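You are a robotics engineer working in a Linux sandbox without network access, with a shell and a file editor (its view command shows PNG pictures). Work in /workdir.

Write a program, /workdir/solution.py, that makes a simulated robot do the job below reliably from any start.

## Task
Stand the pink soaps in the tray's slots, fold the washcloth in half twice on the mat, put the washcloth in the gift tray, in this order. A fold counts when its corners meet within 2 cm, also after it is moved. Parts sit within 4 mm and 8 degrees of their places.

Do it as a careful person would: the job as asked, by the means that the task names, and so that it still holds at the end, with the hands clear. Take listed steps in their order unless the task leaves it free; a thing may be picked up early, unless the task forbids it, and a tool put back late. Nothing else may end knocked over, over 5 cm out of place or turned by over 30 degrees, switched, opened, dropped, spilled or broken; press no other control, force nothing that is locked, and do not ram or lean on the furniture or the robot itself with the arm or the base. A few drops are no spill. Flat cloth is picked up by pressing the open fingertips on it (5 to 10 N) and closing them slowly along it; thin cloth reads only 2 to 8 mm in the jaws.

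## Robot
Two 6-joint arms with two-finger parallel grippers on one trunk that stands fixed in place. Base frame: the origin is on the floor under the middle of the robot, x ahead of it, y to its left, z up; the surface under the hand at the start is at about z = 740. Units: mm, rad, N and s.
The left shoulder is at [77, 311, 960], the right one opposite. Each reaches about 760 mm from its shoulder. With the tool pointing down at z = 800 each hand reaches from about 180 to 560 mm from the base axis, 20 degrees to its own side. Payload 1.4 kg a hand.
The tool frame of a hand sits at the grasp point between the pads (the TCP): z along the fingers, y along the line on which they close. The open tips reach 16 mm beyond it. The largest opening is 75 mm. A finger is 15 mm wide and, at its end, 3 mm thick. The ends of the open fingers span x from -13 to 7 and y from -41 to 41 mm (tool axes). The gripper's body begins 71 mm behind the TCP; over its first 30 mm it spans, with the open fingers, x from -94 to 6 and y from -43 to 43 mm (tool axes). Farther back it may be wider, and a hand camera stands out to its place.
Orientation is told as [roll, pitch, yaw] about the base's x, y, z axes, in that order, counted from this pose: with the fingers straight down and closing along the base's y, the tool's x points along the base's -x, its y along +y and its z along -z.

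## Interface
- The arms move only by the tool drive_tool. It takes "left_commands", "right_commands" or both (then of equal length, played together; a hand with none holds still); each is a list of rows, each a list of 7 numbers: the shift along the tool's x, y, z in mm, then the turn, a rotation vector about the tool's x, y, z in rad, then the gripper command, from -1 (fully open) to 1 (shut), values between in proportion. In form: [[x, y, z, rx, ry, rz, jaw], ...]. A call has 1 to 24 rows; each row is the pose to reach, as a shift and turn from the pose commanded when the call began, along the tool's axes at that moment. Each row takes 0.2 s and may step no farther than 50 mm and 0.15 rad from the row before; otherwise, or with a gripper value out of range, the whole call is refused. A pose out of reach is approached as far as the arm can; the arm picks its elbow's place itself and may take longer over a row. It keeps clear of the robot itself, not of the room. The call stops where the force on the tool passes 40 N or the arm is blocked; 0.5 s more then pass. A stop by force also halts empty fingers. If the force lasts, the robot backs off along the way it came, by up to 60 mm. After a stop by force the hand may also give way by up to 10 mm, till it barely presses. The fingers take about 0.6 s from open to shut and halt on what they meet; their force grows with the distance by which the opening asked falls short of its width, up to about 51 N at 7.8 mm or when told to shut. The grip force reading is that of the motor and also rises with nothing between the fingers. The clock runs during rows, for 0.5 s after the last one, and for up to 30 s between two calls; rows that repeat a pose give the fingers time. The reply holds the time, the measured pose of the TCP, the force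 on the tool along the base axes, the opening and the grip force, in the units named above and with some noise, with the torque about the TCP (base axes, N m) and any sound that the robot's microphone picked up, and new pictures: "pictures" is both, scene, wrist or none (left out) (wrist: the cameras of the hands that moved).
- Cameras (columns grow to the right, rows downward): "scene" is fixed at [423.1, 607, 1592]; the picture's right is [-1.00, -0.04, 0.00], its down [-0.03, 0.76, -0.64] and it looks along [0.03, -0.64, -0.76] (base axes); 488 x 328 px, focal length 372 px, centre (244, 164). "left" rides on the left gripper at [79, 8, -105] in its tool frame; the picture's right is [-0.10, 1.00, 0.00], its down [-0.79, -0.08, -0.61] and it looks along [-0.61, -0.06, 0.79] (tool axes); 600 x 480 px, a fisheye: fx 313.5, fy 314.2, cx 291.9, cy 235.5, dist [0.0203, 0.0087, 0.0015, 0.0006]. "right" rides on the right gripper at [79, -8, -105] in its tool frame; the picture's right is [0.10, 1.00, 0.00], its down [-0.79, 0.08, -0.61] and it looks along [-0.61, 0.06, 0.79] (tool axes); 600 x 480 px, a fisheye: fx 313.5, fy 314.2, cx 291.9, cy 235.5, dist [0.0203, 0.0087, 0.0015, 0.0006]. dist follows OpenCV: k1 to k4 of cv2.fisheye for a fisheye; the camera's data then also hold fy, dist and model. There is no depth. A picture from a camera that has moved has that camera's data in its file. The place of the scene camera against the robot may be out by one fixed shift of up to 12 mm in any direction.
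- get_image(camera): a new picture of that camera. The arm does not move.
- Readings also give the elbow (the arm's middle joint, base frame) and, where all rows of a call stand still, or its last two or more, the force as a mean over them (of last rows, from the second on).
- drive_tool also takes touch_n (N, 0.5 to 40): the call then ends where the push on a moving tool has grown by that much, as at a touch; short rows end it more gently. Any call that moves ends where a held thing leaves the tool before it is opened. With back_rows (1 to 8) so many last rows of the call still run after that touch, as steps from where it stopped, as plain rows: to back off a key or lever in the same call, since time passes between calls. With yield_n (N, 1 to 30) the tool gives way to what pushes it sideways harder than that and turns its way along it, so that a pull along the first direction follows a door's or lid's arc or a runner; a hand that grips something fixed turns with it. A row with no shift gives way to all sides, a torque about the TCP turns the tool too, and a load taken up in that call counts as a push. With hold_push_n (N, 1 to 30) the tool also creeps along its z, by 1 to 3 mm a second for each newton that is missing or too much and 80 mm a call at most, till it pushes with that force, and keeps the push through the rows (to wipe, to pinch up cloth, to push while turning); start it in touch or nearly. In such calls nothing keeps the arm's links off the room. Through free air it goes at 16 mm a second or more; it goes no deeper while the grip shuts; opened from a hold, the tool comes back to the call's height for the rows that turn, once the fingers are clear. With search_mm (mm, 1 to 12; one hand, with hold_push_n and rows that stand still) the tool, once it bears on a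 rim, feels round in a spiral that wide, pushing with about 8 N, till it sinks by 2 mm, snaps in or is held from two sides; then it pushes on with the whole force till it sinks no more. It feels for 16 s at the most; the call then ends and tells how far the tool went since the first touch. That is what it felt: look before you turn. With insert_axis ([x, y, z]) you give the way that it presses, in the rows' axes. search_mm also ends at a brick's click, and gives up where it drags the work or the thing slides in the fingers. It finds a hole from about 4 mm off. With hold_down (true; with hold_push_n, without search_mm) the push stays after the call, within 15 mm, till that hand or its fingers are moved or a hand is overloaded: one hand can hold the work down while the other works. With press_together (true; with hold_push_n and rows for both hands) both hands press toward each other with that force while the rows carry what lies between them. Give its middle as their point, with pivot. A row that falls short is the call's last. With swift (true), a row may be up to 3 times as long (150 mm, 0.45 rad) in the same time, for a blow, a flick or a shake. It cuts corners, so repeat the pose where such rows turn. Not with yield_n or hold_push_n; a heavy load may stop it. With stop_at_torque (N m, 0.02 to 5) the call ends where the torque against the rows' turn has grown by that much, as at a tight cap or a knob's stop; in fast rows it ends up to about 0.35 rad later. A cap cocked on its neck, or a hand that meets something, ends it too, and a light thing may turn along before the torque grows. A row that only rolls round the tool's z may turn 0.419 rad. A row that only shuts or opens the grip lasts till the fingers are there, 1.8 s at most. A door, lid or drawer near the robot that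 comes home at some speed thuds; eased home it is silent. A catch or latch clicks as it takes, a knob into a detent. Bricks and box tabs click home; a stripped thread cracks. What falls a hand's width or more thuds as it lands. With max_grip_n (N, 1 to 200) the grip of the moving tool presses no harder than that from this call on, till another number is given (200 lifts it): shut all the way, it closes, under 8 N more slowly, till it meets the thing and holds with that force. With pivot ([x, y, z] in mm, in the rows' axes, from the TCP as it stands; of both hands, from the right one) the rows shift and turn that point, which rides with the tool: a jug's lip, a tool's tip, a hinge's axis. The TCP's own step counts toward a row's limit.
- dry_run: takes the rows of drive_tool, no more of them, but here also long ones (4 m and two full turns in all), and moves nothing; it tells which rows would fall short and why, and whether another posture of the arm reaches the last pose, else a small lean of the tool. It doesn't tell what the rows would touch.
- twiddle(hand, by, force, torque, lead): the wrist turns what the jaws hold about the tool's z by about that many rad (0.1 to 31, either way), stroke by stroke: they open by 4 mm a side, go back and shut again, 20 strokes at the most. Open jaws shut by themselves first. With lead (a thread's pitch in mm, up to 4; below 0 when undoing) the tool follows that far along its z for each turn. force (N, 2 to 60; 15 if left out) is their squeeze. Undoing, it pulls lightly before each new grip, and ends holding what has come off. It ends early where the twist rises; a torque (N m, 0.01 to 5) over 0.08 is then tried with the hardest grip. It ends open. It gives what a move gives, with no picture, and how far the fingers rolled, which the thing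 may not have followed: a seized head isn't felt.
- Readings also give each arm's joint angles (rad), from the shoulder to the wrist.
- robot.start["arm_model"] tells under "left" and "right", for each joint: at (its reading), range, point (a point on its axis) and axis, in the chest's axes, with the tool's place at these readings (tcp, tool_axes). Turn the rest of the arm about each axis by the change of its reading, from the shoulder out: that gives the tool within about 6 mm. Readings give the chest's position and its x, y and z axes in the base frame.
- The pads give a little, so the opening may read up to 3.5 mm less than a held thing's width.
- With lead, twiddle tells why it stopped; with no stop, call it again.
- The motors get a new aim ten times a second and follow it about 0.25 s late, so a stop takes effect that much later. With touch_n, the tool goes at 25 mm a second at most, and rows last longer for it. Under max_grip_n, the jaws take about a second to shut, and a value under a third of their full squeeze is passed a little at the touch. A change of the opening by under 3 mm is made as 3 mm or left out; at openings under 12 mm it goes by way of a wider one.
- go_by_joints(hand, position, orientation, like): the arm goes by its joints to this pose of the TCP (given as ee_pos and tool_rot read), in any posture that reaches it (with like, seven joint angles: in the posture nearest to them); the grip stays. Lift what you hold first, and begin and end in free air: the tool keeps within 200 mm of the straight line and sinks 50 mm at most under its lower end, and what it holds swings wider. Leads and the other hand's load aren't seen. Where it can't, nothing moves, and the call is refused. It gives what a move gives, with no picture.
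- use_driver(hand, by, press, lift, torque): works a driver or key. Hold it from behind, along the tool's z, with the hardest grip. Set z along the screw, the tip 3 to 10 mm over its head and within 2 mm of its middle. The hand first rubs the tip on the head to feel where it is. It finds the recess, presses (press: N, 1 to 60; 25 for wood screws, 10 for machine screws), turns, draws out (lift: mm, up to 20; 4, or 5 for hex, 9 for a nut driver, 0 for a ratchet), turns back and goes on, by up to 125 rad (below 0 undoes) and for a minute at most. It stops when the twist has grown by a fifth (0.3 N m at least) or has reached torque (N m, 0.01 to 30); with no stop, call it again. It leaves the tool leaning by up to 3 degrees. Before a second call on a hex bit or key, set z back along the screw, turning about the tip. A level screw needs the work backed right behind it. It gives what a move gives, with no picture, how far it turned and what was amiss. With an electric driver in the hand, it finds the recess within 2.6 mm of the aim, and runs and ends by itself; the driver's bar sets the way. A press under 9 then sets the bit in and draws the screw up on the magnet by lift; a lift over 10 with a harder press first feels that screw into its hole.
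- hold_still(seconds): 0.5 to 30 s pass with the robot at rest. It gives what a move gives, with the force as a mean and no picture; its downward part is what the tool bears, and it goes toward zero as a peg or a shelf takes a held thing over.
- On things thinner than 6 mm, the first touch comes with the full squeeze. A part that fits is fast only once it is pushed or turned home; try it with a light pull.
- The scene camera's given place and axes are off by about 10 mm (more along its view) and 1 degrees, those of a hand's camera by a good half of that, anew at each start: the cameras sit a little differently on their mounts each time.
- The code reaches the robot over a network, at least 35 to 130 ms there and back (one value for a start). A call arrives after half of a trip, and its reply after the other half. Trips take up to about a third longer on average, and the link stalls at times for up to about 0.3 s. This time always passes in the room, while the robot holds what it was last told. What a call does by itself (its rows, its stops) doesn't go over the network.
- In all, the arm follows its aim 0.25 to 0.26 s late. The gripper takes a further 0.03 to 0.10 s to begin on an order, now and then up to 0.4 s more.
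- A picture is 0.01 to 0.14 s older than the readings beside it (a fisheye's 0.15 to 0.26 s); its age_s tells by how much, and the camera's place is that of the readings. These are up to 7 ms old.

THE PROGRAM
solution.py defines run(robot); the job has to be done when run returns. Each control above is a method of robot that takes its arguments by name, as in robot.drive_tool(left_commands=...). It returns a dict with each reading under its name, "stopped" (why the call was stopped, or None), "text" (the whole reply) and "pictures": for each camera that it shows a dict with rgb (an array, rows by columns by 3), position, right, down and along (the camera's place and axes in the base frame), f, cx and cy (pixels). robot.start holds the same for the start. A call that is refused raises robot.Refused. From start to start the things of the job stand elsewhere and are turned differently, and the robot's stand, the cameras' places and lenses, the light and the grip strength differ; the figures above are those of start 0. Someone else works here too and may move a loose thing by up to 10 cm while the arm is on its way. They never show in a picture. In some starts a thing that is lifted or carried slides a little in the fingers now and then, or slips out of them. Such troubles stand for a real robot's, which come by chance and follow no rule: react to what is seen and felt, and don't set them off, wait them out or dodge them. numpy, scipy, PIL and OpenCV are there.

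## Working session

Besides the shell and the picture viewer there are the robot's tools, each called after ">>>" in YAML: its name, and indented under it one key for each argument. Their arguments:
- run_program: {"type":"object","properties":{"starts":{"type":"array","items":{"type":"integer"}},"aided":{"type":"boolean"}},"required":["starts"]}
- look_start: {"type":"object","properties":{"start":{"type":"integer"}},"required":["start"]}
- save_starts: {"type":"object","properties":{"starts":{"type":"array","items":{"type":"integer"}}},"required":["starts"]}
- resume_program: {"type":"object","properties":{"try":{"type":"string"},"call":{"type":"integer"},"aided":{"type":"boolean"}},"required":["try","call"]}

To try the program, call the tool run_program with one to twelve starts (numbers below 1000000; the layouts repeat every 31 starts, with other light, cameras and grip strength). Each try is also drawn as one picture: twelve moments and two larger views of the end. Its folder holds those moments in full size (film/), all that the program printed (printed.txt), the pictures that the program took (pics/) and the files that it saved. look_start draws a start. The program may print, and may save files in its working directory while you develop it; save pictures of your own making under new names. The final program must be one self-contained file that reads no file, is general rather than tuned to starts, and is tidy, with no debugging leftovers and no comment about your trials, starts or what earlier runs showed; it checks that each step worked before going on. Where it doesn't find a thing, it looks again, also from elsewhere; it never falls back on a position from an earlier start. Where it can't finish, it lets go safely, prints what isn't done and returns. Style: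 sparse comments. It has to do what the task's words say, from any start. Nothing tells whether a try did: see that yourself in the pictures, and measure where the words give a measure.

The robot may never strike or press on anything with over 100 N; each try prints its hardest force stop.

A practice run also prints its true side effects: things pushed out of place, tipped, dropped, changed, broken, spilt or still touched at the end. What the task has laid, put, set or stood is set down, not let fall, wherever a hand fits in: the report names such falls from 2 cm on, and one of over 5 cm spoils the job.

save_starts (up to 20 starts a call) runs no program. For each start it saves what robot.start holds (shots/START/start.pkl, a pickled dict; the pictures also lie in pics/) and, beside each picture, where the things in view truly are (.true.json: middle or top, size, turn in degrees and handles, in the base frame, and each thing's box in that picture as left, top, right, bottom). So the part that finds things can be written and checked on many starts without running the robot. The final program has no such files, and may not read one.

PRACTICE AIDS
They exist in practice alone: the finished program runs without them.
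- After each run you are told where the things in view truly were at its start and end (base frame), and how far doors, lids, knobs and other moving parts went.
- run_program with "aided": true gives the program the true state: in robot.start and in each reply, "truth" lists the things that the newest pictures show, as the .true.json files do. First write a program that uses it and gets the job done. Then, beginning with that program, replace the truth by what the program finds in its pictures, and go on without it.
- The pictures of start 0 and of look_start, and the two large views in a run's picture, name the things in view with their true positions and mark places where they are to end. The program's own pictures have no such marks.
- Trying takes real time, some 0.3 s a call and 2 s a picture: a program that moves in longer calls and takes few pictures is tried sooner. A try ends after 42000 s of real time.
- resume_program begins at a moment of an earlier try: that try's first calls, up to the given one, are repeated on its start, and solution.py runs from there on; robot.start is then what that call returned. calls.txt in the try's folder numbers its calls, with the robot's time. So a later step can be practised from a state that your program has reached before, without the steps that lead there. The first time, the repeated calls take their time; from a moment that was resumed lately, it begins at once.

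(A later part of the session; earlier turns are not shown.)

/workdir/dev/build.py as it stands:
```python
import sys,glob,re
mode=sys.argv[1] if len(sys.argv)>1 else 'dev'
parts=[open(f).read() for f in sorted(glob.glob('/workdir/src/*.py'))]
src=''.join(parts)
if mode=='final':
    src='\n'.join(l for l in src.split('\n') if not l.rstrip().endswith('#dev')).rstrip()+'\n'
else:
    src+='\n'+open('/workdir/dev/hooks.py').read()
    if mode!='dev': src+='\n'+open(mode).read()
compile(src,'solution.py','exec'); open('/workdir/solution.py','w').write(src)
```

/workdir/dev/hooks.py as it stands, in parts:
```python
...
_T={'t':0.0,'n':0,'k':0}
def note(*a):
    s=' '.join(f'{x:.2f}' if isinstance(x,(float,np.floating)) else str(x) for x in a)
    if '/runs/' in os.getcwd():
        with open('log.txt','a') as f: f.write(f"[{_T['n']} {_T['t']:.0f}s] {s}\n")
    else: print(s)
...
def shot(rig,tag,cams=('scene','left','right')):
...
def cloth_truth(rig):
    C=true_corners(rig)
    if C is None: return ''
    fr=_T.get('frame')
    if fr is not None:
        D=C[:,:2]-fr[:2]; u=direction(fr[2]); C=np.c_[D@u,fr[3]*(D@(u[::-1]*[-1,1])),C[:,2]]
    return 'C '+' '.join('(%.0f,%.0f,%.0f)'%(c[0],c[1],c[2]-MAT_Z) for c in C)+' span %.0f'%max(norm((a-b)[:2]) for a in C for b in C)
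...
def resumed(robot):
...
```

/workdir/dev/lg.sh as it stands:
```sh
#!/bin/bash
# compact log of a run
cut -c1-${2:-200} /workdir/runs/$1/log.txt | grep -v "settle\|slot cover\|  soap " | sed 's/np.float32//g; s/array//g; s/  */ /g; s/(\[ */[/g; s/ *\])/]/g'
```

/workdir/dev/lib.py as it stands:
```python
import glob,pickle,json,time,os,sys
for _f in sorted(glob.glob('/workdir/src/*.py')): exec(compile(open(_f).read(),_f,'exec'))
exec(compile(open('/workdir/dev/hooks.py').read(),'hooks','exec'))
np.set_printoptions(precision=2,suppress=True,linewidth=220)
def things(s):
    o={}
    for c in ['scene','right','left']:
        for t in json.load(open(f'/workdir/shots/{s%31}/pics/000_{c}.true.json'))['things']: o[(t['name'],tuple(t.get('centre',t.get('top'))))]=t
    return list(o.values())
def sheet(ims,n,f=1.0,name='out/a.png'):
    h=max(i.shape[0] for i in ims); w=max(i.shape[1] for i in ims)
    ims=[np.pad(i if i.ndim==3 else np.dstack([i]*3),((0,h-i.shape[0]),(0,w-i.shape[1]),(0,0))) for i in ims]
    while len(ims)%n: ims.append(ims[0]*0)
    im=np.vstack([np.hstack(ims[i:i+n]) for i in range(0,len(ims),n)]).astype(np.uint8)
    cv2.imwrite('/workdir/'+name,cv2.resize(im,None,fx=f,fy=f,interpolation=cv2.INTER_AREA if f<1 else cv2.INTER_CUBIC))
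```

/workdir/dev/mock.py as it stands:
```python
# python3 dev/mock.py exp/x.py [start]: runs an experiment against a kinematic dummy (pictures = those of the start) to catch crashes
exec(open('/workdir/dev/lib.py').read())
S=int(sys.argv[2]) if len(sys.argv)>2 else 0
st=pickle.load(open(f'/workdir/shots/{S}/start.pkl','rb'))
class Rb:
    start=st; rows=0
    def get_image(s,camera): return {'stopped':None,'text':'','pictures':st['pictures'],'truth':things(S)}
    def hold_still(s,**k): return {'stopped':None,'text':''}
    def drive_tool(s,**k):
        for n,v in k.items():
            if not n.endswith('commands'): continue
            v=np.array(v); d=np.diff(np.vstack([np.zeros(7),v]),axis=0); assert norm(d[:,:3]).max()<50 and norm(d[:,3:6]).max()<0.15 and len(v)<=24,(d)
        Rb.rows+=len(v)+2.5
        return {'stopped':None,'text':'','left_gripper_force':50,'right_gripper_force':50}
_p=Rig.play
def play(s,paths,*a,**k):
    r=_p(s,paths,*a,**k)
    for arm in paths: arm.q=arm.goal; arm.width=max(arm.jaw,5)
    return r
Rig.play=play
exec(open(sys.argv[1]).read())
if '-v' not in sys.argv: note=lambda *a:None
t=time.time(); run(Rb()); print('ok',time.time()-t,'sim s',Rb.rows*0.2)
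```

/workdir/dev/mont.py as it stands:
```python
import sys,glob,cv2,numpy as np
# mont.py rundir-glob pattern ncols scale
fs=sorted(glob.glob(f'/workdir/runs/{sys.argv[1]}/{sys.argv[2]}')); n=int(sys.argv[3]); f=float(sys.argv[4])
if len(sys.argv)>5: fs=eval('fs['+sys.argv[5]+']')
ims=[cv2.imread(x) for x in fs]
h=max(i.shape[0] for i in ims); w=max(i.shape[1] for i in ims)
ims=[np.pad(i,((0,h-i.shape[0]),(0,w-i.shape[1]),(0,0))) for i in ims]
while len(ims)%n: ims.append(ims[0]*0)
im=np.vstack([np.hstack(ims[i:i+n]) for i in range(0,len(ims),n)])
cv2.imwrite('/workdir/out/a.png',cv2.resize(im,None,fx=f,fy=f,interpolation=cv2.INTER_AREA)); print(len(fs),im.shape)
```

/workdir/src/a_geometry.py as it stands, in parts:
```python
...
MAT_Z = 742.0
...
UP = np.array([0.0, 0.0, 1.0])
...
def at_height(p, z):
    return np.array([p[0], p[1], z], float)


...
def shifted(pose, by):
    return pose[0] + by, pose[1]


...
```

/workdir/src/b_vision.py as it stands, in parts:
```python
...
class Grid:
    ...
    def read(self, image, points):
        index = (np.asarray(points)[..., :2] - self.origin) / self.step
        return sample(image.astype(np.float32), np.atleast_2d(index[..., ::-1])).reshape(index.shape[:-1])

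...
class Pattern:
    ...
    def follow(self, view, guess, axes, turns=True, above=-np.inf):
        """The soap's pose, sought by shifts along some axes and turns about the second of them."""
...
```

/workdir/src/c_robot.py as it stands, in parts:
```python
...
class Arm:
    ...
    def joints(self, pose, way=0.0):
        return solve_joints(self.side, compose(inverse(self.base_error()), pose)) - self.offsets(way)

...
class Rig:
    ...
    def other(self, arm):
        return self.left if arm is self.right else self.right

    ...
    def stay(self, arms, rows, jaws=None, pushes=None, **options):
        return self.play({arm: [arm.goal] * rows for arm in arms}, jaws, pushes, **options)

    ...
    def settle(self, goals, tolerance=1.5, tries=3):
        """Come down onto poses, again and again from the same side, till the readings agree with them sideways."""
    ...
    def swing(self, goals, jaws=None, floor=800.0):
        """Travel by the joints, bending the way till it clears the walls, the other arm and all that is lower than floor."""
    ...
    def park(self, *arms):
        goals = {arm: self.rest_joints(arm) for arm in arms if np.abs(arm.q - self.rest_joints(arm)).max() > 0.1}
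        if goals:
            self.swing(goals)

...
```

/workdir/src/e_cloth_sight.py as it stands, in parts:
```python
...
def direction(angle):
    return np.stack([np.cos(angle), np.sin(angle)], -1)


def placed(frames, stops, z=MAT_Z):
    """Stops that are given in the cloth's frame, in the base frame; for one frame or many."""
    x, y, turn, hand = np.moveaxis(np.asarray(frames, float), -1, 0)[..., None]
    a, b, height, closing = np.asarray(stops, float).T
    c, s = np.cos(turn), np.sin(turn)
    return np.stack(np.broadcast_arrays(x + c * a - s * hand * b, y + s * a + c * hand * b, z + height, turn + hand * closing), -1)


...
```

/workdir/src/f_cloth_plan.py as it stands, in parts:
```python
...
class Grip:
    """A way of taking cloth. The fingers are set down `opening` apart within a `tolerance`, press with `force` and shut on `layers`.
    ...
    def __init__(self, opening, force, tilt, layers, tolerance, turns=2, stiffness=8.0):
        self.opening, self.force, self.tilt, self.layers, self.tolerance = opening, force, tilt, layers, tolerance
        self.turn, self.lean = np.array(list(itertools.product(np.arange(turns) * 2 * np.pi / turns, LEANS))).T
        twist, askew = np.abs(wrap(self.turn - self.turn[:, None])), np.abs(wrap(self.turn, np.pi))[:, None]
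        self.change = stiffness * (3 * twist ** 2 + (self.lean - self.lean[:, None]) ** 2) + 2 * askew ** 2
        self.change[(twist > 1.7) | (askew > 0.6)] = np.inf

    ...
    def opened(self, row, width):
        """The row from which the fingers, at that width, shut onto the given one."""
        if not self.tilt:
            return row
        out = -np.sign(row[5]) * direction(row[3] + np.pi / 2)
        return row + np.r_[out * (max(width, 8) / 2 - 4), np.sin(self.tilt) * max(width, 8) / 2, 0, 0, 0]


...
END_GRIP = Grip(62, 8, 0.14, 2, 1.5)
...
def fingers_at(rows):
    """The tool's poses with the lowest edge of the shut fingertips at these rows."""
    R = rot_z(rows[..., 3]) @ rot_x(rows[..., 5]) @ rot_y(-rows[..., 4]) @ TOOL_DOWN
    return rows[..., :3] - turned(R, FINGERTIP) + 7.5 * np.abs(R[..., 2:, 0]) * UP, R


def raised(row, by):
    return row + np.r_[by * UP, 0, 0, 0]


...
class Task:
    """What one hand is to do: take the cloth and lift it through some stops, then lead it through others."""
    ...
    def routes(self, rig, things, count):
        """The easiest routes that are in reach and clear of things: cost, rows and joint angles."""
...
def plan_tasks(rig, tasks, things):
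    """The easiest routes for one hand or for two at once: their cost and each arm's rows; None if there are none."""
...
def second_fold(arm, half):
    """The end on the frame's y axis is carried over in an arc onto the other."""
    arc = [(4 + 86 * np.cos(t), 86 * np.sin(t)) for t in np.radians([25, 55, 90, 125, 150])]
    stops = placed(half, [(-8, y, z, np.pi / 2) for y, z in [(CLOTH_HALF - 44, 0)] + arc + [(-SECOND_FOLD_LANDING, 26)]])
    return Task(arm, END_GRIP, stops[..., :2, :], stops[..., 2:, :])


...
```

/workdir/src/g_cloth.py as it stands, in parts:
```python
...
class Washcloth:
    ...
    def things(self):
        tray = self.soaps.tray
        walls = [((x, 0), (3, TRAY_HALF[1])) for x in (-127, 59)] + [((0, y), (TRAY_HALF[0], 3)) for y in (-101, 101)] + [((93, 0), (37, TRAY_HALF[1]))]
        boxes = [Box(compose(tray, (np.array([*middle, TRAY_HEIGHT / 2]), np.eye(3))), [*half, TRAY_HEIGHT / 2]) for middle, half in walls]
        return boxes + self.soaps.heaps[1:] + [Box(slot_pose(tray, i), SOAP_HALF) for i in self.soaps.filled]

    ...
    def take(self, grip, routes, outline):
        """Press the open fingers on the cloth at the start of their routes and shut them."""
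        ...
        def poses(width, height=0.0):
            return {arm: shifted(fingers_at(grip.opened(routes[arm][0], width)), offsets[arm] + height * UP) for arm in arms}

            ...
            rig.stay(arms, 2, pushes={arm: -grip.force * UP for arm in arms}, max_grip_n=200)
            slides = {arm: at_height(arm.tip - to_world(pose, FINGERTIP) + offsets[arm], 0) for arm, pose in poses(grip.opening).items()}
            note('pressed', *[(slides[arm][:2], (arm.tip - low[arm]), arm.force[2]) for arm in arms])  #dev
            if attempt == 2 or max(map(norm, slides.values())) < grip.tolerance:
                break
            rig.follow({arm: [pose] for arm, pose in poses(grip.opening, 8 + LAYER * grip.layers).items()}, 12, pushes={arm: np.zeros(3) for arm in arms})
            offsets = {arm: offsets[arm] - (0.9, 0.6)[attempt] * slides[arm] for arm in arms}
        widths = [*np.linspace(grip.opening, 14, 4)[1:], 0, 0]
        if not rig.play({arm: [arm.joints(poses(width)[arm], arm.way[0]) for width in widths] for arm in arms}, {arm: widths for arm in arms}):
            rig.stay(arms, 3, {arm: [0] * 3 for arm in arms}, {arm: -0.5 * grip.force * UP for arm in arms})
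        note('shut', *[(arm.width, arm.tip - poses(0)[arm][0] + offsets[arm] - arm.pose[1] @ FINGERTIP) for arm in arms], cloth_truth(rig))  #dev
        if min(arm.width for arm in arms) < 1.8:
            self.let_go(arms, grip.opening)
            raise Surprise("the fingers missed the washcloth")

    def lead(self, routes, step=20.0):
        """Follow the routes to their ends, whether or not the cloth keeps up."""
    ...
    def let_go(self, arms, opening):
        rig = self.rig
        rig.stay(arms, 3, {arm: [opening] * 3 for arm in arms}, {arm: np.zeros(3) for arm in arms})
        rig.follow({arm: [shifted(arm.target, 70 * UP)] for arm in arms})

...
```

>>> resume_program:
  try: "037_start0"
  call: 254
  aided: true

```text
start 0: the program ran to its end; ended at 480 s after 49 calls; force stops 0; side effects: none; picture: runs/042_start0/film.png
truly, at the start (base frame, mm): gift tray middle [533.0, -296.0, 756.0], turned -12.0 degrees; guest soap middle [344.0, 283.0, 767.0], turned -115.0 degrees; guest soap middle [536.0, 206.0, 767.0], turned -7.0 degrees; guest soap middle [369.0, 190.0, 767.0], turned -35.0 degrees; guest soap middle [522.0, 152.0, 767.0], turned 161.0 degrees; washcloth middle [441.0, -27.0, 760.0], its own corners [[454.0, -25.0, 745.0], [529.0, -109.0, 745.0], [321.0, -20.0, 745.0], [446.0, 112.0, 746.0]], 40% lying open; mat top [488.0, -40.0, 742.0], turned -90.0 degrees; gift tray top [500.0, -289.0, 746.0], turned -12.0 degrees; brown mailer right front ear middle [369.0, 433.0, 741.0], turned to -0.0 degrees (shut 90.0, open 0.0); brown mailer front wall middle [368.0, 540.0, 741.0], turned to 0.0 degrees (shut 90.0, open 0.0); brown mailer right outer wall middle [447.0, 424.0, 741.0], turned to -0.0 degrees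 (shut 90.0, open 0.0); brown mailer right wall top middle [447.0, 393.0, 741.0], turned to -0.0 degrees (shut 90.0, open 0.0); brown mailer middle [447.0, 540.0, 741.0], turned -90.0 degrees; brown mailer right inner wall middle [447.0, 363.0, 741.0], turned to -0.0 degrees (shut 90.0, open 0.0); brown mailer left front ear middle [369.0, 647.0, 741.0], turned to -0.0 degrees (shut 90.0, open 0.0); banded soap bar middle [448.0, 270.0, 755.0], turned -4.0 degrees
truly, at the end (base frame, mm): gift tray middle [531.0, -296.0, 756.0], turned -12.0 degrees; guest soap middle [638.0, -243.0, 774.0], turned 167.0 degrees; guest soap middle [617.0, -340.0, 773.0], turned 167.0 degrees; guest soap middle [606.0, -389.0, 772.0], turned 167.0 degrees; guest soap middle [628.0, -292.0, 773.0], turned -13.0 degrees; washcloth middle [456.0, -39.0, 755.0], its own corners [[394.0, -127.0, 747.0], [394.0, -103.0, 762.0], [388.0, -86.0, 745.0], [377.0, -75.0, 753.0]], 30% lying open; mat top [488.0, -40.0, 742.0], turned -90.0 degrees; gift tray top [498.0, -288.0, 746.0], turned -12.0 degrees; banded soap bar middle [448.0, 270.0, 755.0], turned -4.0 degrees; brown mailer right inner wall middle [447.0, 363.0, 741.0], turned to -0.0 degrees (shut 90.0, open 0.0)
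truly, parts that move: brown mailer right front ear turns from 90 (shut) to 0 (open) degrees: -0 at the start, -0 to -0 on the way, -0 at the end; brown mailer front wall turns from 90 (shut) to 0 (open) degrees: 0 at the start, 0 to 0 on the way, 0 at the end; brown mailer right outer wall turns from 90 (shut) to 0 (open) degrees: -0 at the start, -0 to -0 on the way, -0 at the end; brown mailer right wall top turns from 90 (shut) to 0 (open) degrees: -0 at the start, -0 to -0 on the way, -0 at the end; brown mailer right inner wall turns from 90 (shut) to 0 (open) degrees: -0 at the start, -0 to -0 on the way, -0 at the end; brown mailer left front ear turns from 90 (shut) to 0 (open) degrees: -0 at the start, -0 to -0 on the way, -0 at the end; brown mailer right back ear turns from 90 (shut) to 0 (open) degrees: 0 at the start, 0 to 0 on the way, 0 at the end; brown mailer right lid wing turns from 90 (shut) to 0 (open) degrees: 0 at the start, 0 to 0 on the way, 0 at the end
```

```bash
cd /workdir && dev/lg.sh 042_start0 220 | grep -v "] at\|] end"; python3 dev/mont.py 042_start0 'd*[at0-9d].jpg' 2 0.65
```

```text
[10 448s] look right [451.43 -1.6 ] 39517 True [0.68 0.73 0.89 1.08 3.92] C (384,139,12) (388,135,3) (392,-142,6) (382,-135,16) span 281
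[10 448s] folded? [453.27 -1.58 0.01 1. ] [-0.02 5.49 3.11 1.98] [[-2.0, 1.0], [1.0, 7.0], [1.0, 5.0], [2.0, 2.0]]
[11 448s] HALF C (-68,140,12) (-64,135,3) (-63,-142,6) (-73,-134,16) span 281
[17 459s] pressed ([-4.33, 3.57], [-3.52, 1.69, -5.15], np.float64(8.8))
[19 461s] shut (7.6, [-3.76, 8.75, -0.28]) C (-57,129,14) (-55,123,9) (-63,-141,7) (-74,-128,16) span 270
[22 466s] led (7.1, [0.72, -0.41, 1.44]) C (-59,-22,246) (-57,-28,240) (-69,-86,4) (-81,-82,15) span 66
[27 468s] led (7.1, [-0.08, 2. , 1.29]) C (-60,14,226) (-57,9,220) (-69,-86,4) (-80,-77,12) span 101
[32 471s] led (7.1, [-1.06, 3.87, 2.]) C (-60,41,179) (-58,36,173) (-69,-85,6) (-80,-74,15) span 127
[37 473s] led (7.1, [-0.63, 3.07, 1.91]) C (-59,61,132) (-56,56,126) (-69,-86,7) (-79,-74,15) span 148
[42 477s] led (7.1, [1.63, 2.57, 4.23]) C (-58,-51,38) (-54,-55,33) (-69,-86,6) (-80,-74,14) span 38
[47 480s] DONE C (-64,-128,5) (-63,-104,20) (-69,-86,3) (-80,-75,11) span 55
6 (1440, 1994, 3)
```

```bash
cd /workdir
python3 - <<'EOF'
p='/workdir/src/g_cloth.py'; s=open(p).read()
s=s.replace('''        if not rig.play({arm: [arm.joints(poses(width)[arm], arm.way[0]) for width in widths] for arm in arms}, {arm: widths for arm in arms}):''',
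'''        inward = {arm: -at_height(direction(grip.outward(routes[arm][0])), 0) for arm in arms}
        paths = {arm: [arm.joints(shifted(poses(width)[arm], share * grip.drift * inward[arm]), arm.way[0]) for width, share in zip(widths, (0.6, 1, 1, 1, 1))] for arm in arms}
        if not rig.play(paths, {arm: widths for arm in arms}, {arm: [grip.force * (grip.drag * inward[arm] - UP)] * len(widths) for arm in arms}):''')
open(p,'w').write(s)
p='/workdir/src/f_cloth_plan.py'; s=open(p).read()
s=s.replace('''        out = -np.sign(row[5]) * direction(row[3] + np.pi / 2)
        return row + np.r_[out * (max(width, 8) / 2 - 4), np.sin(self.tilt) * max(width, 8) / 2, 0, 0, 0]
''','''        return row + np.r_[direction(self.outward(row)) * (max(width, 8) / 2 - 4), np.sin(self.tilt) * max(width, 8) / 2, 0, 0, 0]

    @staticmethod
    def outward(row):
        return row[3] - np.sign(row[5]) * np.pi / 2
''')
s=s.replace('''        self.opening, self.force, self.tilt, self.layers, self.tolerance = opening, force, tilt, layers, tolerance
''','''        self.opening, self.force, self.tilt, self.layers, self.tolerance = opening, force, tilt, layers, tolerance
        self.drift = self.drag = 0.0
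''')
open(p,'w').write(s)
EOF
cat > exp/e25.py <<'EOF'
FRAME=[453.14,-0.63,0.01,1]
def stroke(w,arm,half,y0,y1,force,x=-25,opening=40):
    rig=w.rig; g=Grip(opening,force,0.0,2,3)
    stops=placed(half,[(x,y0,10,0),(x,y1,10,0)])
    rows=plan_tasks(rig,[Task(arm,g,stops[:1],stops[1:])],w.things())[1][arm]
    rig.park(rig.other(arm)); rig.swing({arm:arm.joints(fingers_at(raised(rows[0],60)))},{arm:opening})
    rig.settle({arm:fingers_at(raised(rows[0],14))},3)
    rig.follow({arm:[fingers_at(rows[0])]},12); rig.stay([arm],2,pushes={arm:-force*UP}); t0=arm.tip
    note('down',arm.force,t0[2]-MAT_Z,cloth_truth(rig))
    rig.follow({arm:[fingers_at(rows[1])]},6)
    note('stroked',arm.tip-t0,arm.force,cloth_truth(rig))
    rig.follow({arm:[shifted(arm.pose,60*UP)]},12,pushes={arm:np.zeros(3)}); note('lifted',cloth_truth(rig))
def run(robot):
    rig,w=resumed(robot)
    half=np.array([453.5,0,0.01,1]); _T['frame']=half; note('HALF',cloth_truth(rig))
    END_GRIP.tolerance=8; arm=rig.left
    stroke(w,rig.right,half,-100,-118,2.0)
    stroke(w,rig.right,half,-100,-118,4.0)
    for drag,drift in ((0.45,0),(0.45,10)):
        END_GRIP.drag,END_GRIP.drift=drag,drift
        rows=plan_tasks(rig,[second_fold(arm,half)],w.things())[1]
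        w.take(END_GRIP,rows,None)
        if drift: w.lead(rows)
        w.let_go([arm],62); note('DONE',drag,drift,cloth_truth(rig)); shot(rig,'end',('scene','right'))
EOF
python3 dev/build.py exp/e25.py && python3 dev/mock.py exp/e25.py 2>&1 | tail -3
```

```text
    Rb.rows+=len(v)+2.5
             ~~~^^^
TypeError: object of type 'int' has no len()
```

```bash
cd /workdir && ls && wc -l src/*.py dev/hooks.py && ls exp dev
```

```text
ck
dev
exp
old
out
pics
runs
shots
solution.py
src
start0
   205 src/a_geometry.py
   492 src/b_vision.py
   488 src/c_robot.py
   319 src/d_soaps.py
   131 src/e_cloth_sight.py
   191 src/f_cloth_plan.py
   260 src/g_cloth.py
    17 src/h_main.py
   106 dev/hooks.py
  2209 total
dev:
base0.py
build.py
fit0.py
hooks.py
kin.py
lay.py
lg.sh
lib.py
mock.py
mont.py
off.py
st.py
t1.py
t10.py
t11.py
t12.py
t13.py
t14.py
t15.py
t16.py
t17.py
t18.py
t2.py
t20.py
t21.py
t22.py
t23.py
t24.py
t25.py
t26.py
t27.py
t28.py
t29.py
t3.py
t30.py
t31.py
t32.py
t33.py
t34.py
t35.py
t4.py
t5.py
t6.py
t7.py
t8.py
t9.py
vis0.py

exp:
cl.py
e1.py
e10.py
e11.py
e12.py
e13.py
e14.py
e15.py
e16.py
e17.py
e18.py
e19.py
e2.py
e20.py
e21.py
e22.py
e23.py
e24.py
e25.py
e3.py
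e4.py
e5.py
e6.py
e7.py
e8.py
e9.py
```

```bash
cd /workdir && cat src/f_cloth_plan.py
```

```text
# ---------------------------------------------------------------- planning the hands' ways with the cloth

LEANS = np.radians(np.arange(-20, 61, 10))
FIRST_FOLD_OFFSET = 7.5
FIRST_FOLD_SKEW = 2.2
SECOND_FOLD_LANDING = 89.0


class Grip:
    """A way of taking cloth. The fingers are set down `opening` apart within a `tolerance`, press with `force` and shut on `layers`.

    With a tilt, the outer finger stands lower, on the mat, and sweeps the cloth's end up to the inner one.
    The hand may take so many `turns` about the vertical, and `stiffness` is the cost of twisting what it holds.
    The stops head from the inner finger to the outer one.
    """

    def __init__(self, opening, force, tilt, layers, tolerance, turns=2, stiffness=8.0):
        self.opening, self.force, self.tilt, self.layers, self.tolerance = opening, force, tilt, layers, tolerance
        self.drift = self.drag = 0.0
        self.turn, self.lean = np.array(list(itertools.product(np.arange(turns) * 2 * np.pi / turns, LEANS))).T
        twist, askew = np.abs(wrap(self.turn - self.turn[:, None])), np.abs(wrap(self.turn, np.pi))[:, None]
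        self.change = stiffness * (3 * twist ** 2 + (self.lean - self.lean[:, None]) ** 2) + 2 * askew ** 2
        self.change[(twist > 1.7) | (askew > 0.6)] = np.inf

    def postures(self, stops):
        """For each way of holding the hand, the stops as rows of x, y, z, yaw, lean and roll."""
        x, y, z, closing = np.moveaxis(stops, -1, 0)[..., None, :]
        turn, lean = self.turn[:, None], self.lean[:, None]
        return np.stack(np.broadcast_arrays(x, y, z, closing + turn - np.pi / 2, lean, -self.tilt * np.cos(turn)), -1)

    def opened(self, row, width):
        """The row from which the fingers, at that width, shut onto the given one."""
        if not self.tilt:
            return row
        return row + np.r_[direction(self.outward(row)) * (max(width, 8) / 2 - 4), np.sin(self.tilt) * max(width, 8) / 2, 0, 0, 0]

    @staticmethod
    def outward(row):
        return row[3] - np.sign(row[5]) * np.pi / 2


CORNER_GRIP = Grip(50, 7, 0.1, 1, 6, turns=12, stiffness=0.12)
EDGE_GRIP = Grip(45, 7, 0.0, 1, 1.0)
END_GRIP = Grip(62, 8, 0.14, 2, 1.5)
STACK_GRIP = Grip(75, 10, 0.2, 4, 4)


def fingers_at(rows):
    """The tool's poses with the lowest edge of the shut fingertips at these rows."""
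    R = rot_z(rows[..., 3]) @ rot_x(rows[..., 5]) @ rot_y(-rows[..., 4]) @ TOOL_DOWN
    return rows[..., :3] - turned(R, FINGERTIP) + 7.5 * np.abs(R[..., 2:, 0]) * UP, R


def raised(row, by):
    return row + np.r_[by * UP, 0, 0, 0]


def in_between(rows, count=4):
    marks = np.linspace(0, len(rows) - 1, count * (len(rows) - 1) + 1)
    return np.array([np.interp(marks, np.arange(len(rows)), column) for column in rows.T]).T


class Task:
    """What one hand is to do: take the cloth and lift it through some stops, then lead it through others."""

    def __init__(self, arm, grip, take, lead):
        self.arm, self.grip = arm, grip
        self.take, self.lead = grip.postures(take), grip.postures(lead)
        self.take_costs, self.lead_costs = self.strain(self.take), self.strain(self.lead)

    def strain(self, rows):
        margin = self.arm.margin(fingers_at(rows)).min(-1)
        return np.where(margin > 0.06, 0.5 * self.grip.lean ** 2 + 4 * np.maximum(0.35 - margin, 0), np.inf)

    def cost(self):
        return ((self.take_costs[..., :, None] + self.grip.change).min(-2) + self.lead_costs).min(-1)

    def routes(self, rig, things, count):
        """The easiest routes that are in reach and clear of things: cost, rows and joint angles."""
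        arm, grip, found = self.arm, self.grip, []
        costs = self.take_costs[:, None] + grip.change + self.lead_costs
        for _ in range(12 * count):
            take, lead = np.unravel_index(costs.argmin(), costs.shape)
            if len(found) == count or costs[take, lead] > 6:
                break
            rows = np.vstack([self.take[take], self.lead[lead]])
            bearing = np.unwrap(heading(rows[:, :2] - arm_base(arm.side)[:2]))
            rows[:, 3] = bearing + wrap(rows[:, 3] - bearing)
            start = grip.opened(rows[0], grip.opening)
            q = arm.joints(fingers_at(np.vstack([raised(start, 70), start, in_between(rows), raised(rows[-1], 70)])))
            fine = joint_margin(q) > 0.03
            if fine.all():
                centres, radii = arm.body(q, grip.opening)
                fine = rig.room((centres + np.where(radii > 0, 0, 18)[:, None] * UP, radii), things) > 4
                fine &= rig.room((centres, radii), things, floor=0) > 4
            if fine.all():
                found.append((costs[take, lead], rows, q))
                costs[np.ix_(grip.turn == grip.turn[take], grip.turn == grip.turn[lead])] += 0.3
            if not fine[:2].all():
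                costs[take] = np.inf
            if not fine[-4:].all():
                costs[:, lead] = np.inf
            costs[take, lead] = np.inf
        return found


def joint_cost(tasks):
    """The cost of two hands' tasks, with what it costs where one hand is in the other arm's way."""
    cost = sum(task.cost() for task in tasks)
    for mine, other in (tasks, tasks[::-1]):
        base = arm_base(other.arm.side)[:2]
        for rows in ("take", "lead"):
            hand, reach = (getattr(task, rows)[..., 0, :, :2] - base for task in (mine, other))
            along = np.clip((hand * reach).sum(-1) / (reach * reach).sum(-1), 0, 1)
            cost = cost + np.maximum(190 - norm(hand - along[..., None] * reach).min(-1), 0) / 40
    return cost


def plan_tasks(rig, tasks, things):
    """The easiest routes for one hand or for two at once: their cost and each arm's rows; None if there are none."""
    choices = [task.routes(rig, things, 1 if len(tasks) == 1 else 8) for task in tasks]
    for choice in sorted(itertools.product(*choices), key=lambda routes: sum(route[0] for route in routes)):
        joints = {task.arm: route[2] for task, route in zip(tasks, choice)}
        if rig.gap({**{arm: rig.rest_joints(arm) for arm in rig.arms}, **joints}).min() > 22:
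            return sum(route[0] for route in choice), {task.arm: route[1] for task, route in zip(tasks, choice)}
    return None


def cheapest(count, options, costs):
    order = np.argsort(costs)[:count]
    return options[order], costs[order]


def best_plan(rig, options, costs, tasks_for, things, tries=25):
    """Of the cheapest options, the first that the hands can carry out: its cost, itself and their rows; None if none."""
    for index in np.argsort(costs)[:tries]:
        plan = plan_tasks(rig, tasks_for(options[index]), things) if np.isfinite(costs[index]) else None
        if plan:
            note('  plan', getattr(options[index], 'name', options[index]), 'cost', costs[index], plan[0], [(a.name, np.degrees(r[[0, -1], 3:5]).round().tolist()) for a, r in plan[1].items()])  #dev
            return costs[index], options[index], plan[1]
    return None


def corner_stops(corner, lift):
    place, inward, _ = corner
    return placed([*place, inward, 1], [[30, 0, 0, np.pi], [30, 0, lift, np.pi]])


def spreading(arm, corner, flat, hand):
    """A corner's way while the cloth is hung up by two and laid out along the frame's x axis.

    The cloth turns over unless the frame is of the given hand.
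    """
    way = [(-125, 110, 280), (-105, 110, 225), (-35, 110, 145), (60, 110, 65), (115, 112, 28), (115, 112, 12)]
    lead = placed(flat, [(x, arm.side * y, z, arm.side * np.pi / 4) for x, y, z in way])
    lead[..., 3] += np.pi * (np.asarray(flat)[..., 3:] != hand)
    return Task(arm, CORNER_GRIP, corner_stops(corner, 110), lead)


def dragging(arm, corner, frame, lift):
    """The way of a part of the cloth by which one hand draws the rest along the frame's x axis."""
    way = [(130 - lift, lift), (140 - 0.5 * lift, 0.5 * lift), (150, 14)]
    return Task(arm, CORNER_GRIP, corner_stops(corner, min(lift, 110)), placed(frame, [(x, 0, z, 0) for x, z in way]))


def first_fold(arm, flat, half, width=2 * CLOTH_HALF, end=0):
    """Lifted by the ends of its middle line, the cloth hangs doubled; it is laid along the frame's x axis.

    The inner layer creeps out in the second fold, so the line is skewed to leave it short at the end that is carried then.
    """
    x, y = FIRST_FOLD_SKEW * end * arm.side - FIRST_FOLD_OFFSET, arm.side * (CLOTH_HALF - 18)
    take = placed(flat, [(x, arm.side * (width / 2 - 18), 0, 0), (x, y, 150, 0)])
    way = [(-60, 150), (-50, 115), (-20, 90), (30, 50), (54, 12)]
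    return Task(arm, EDGE_GRIP, take, placed(half, [(along, y, z, 0) for along, z in way]))


def second_fold(arm, half):
    """The end on the frame's y axis is carried over in an arc onto the other."""
    arc = [(4 + 86 * np.cos(t), 86 * np.sin(t)) for t in np.radians([25, 55, 90, 125, 150])]
    stops = placed(half, [(-8, y, z, np.pi / 2) for y, z in [(CLOTH_HALF - 44, 0)] + arc + [(-SECOND_FOLD_LANDING, 26)]])
    return Task(arm, END_GRIP, stops[..., :2, :], stops[..., 2:, :])


def into_tray(arm, quarter, bed, z):
    """The stack hangs from the end with its corners, which is on the frame's -y side, and is laid into the tray."""
    take = placed(quarter, [(-13, y, height, -np.pi / 2) for y, height in ((-12, 0), (-6, 50), (14, 150))])
    lead = placed(bed, [(-13, y, height, -np.pi / 2) for y, height in ((55, 147), (45, 100), (15, 60), (-20, 25), (-20, 8))], z)
    return Task(arm, STACK_GRIP, take, lead)
```

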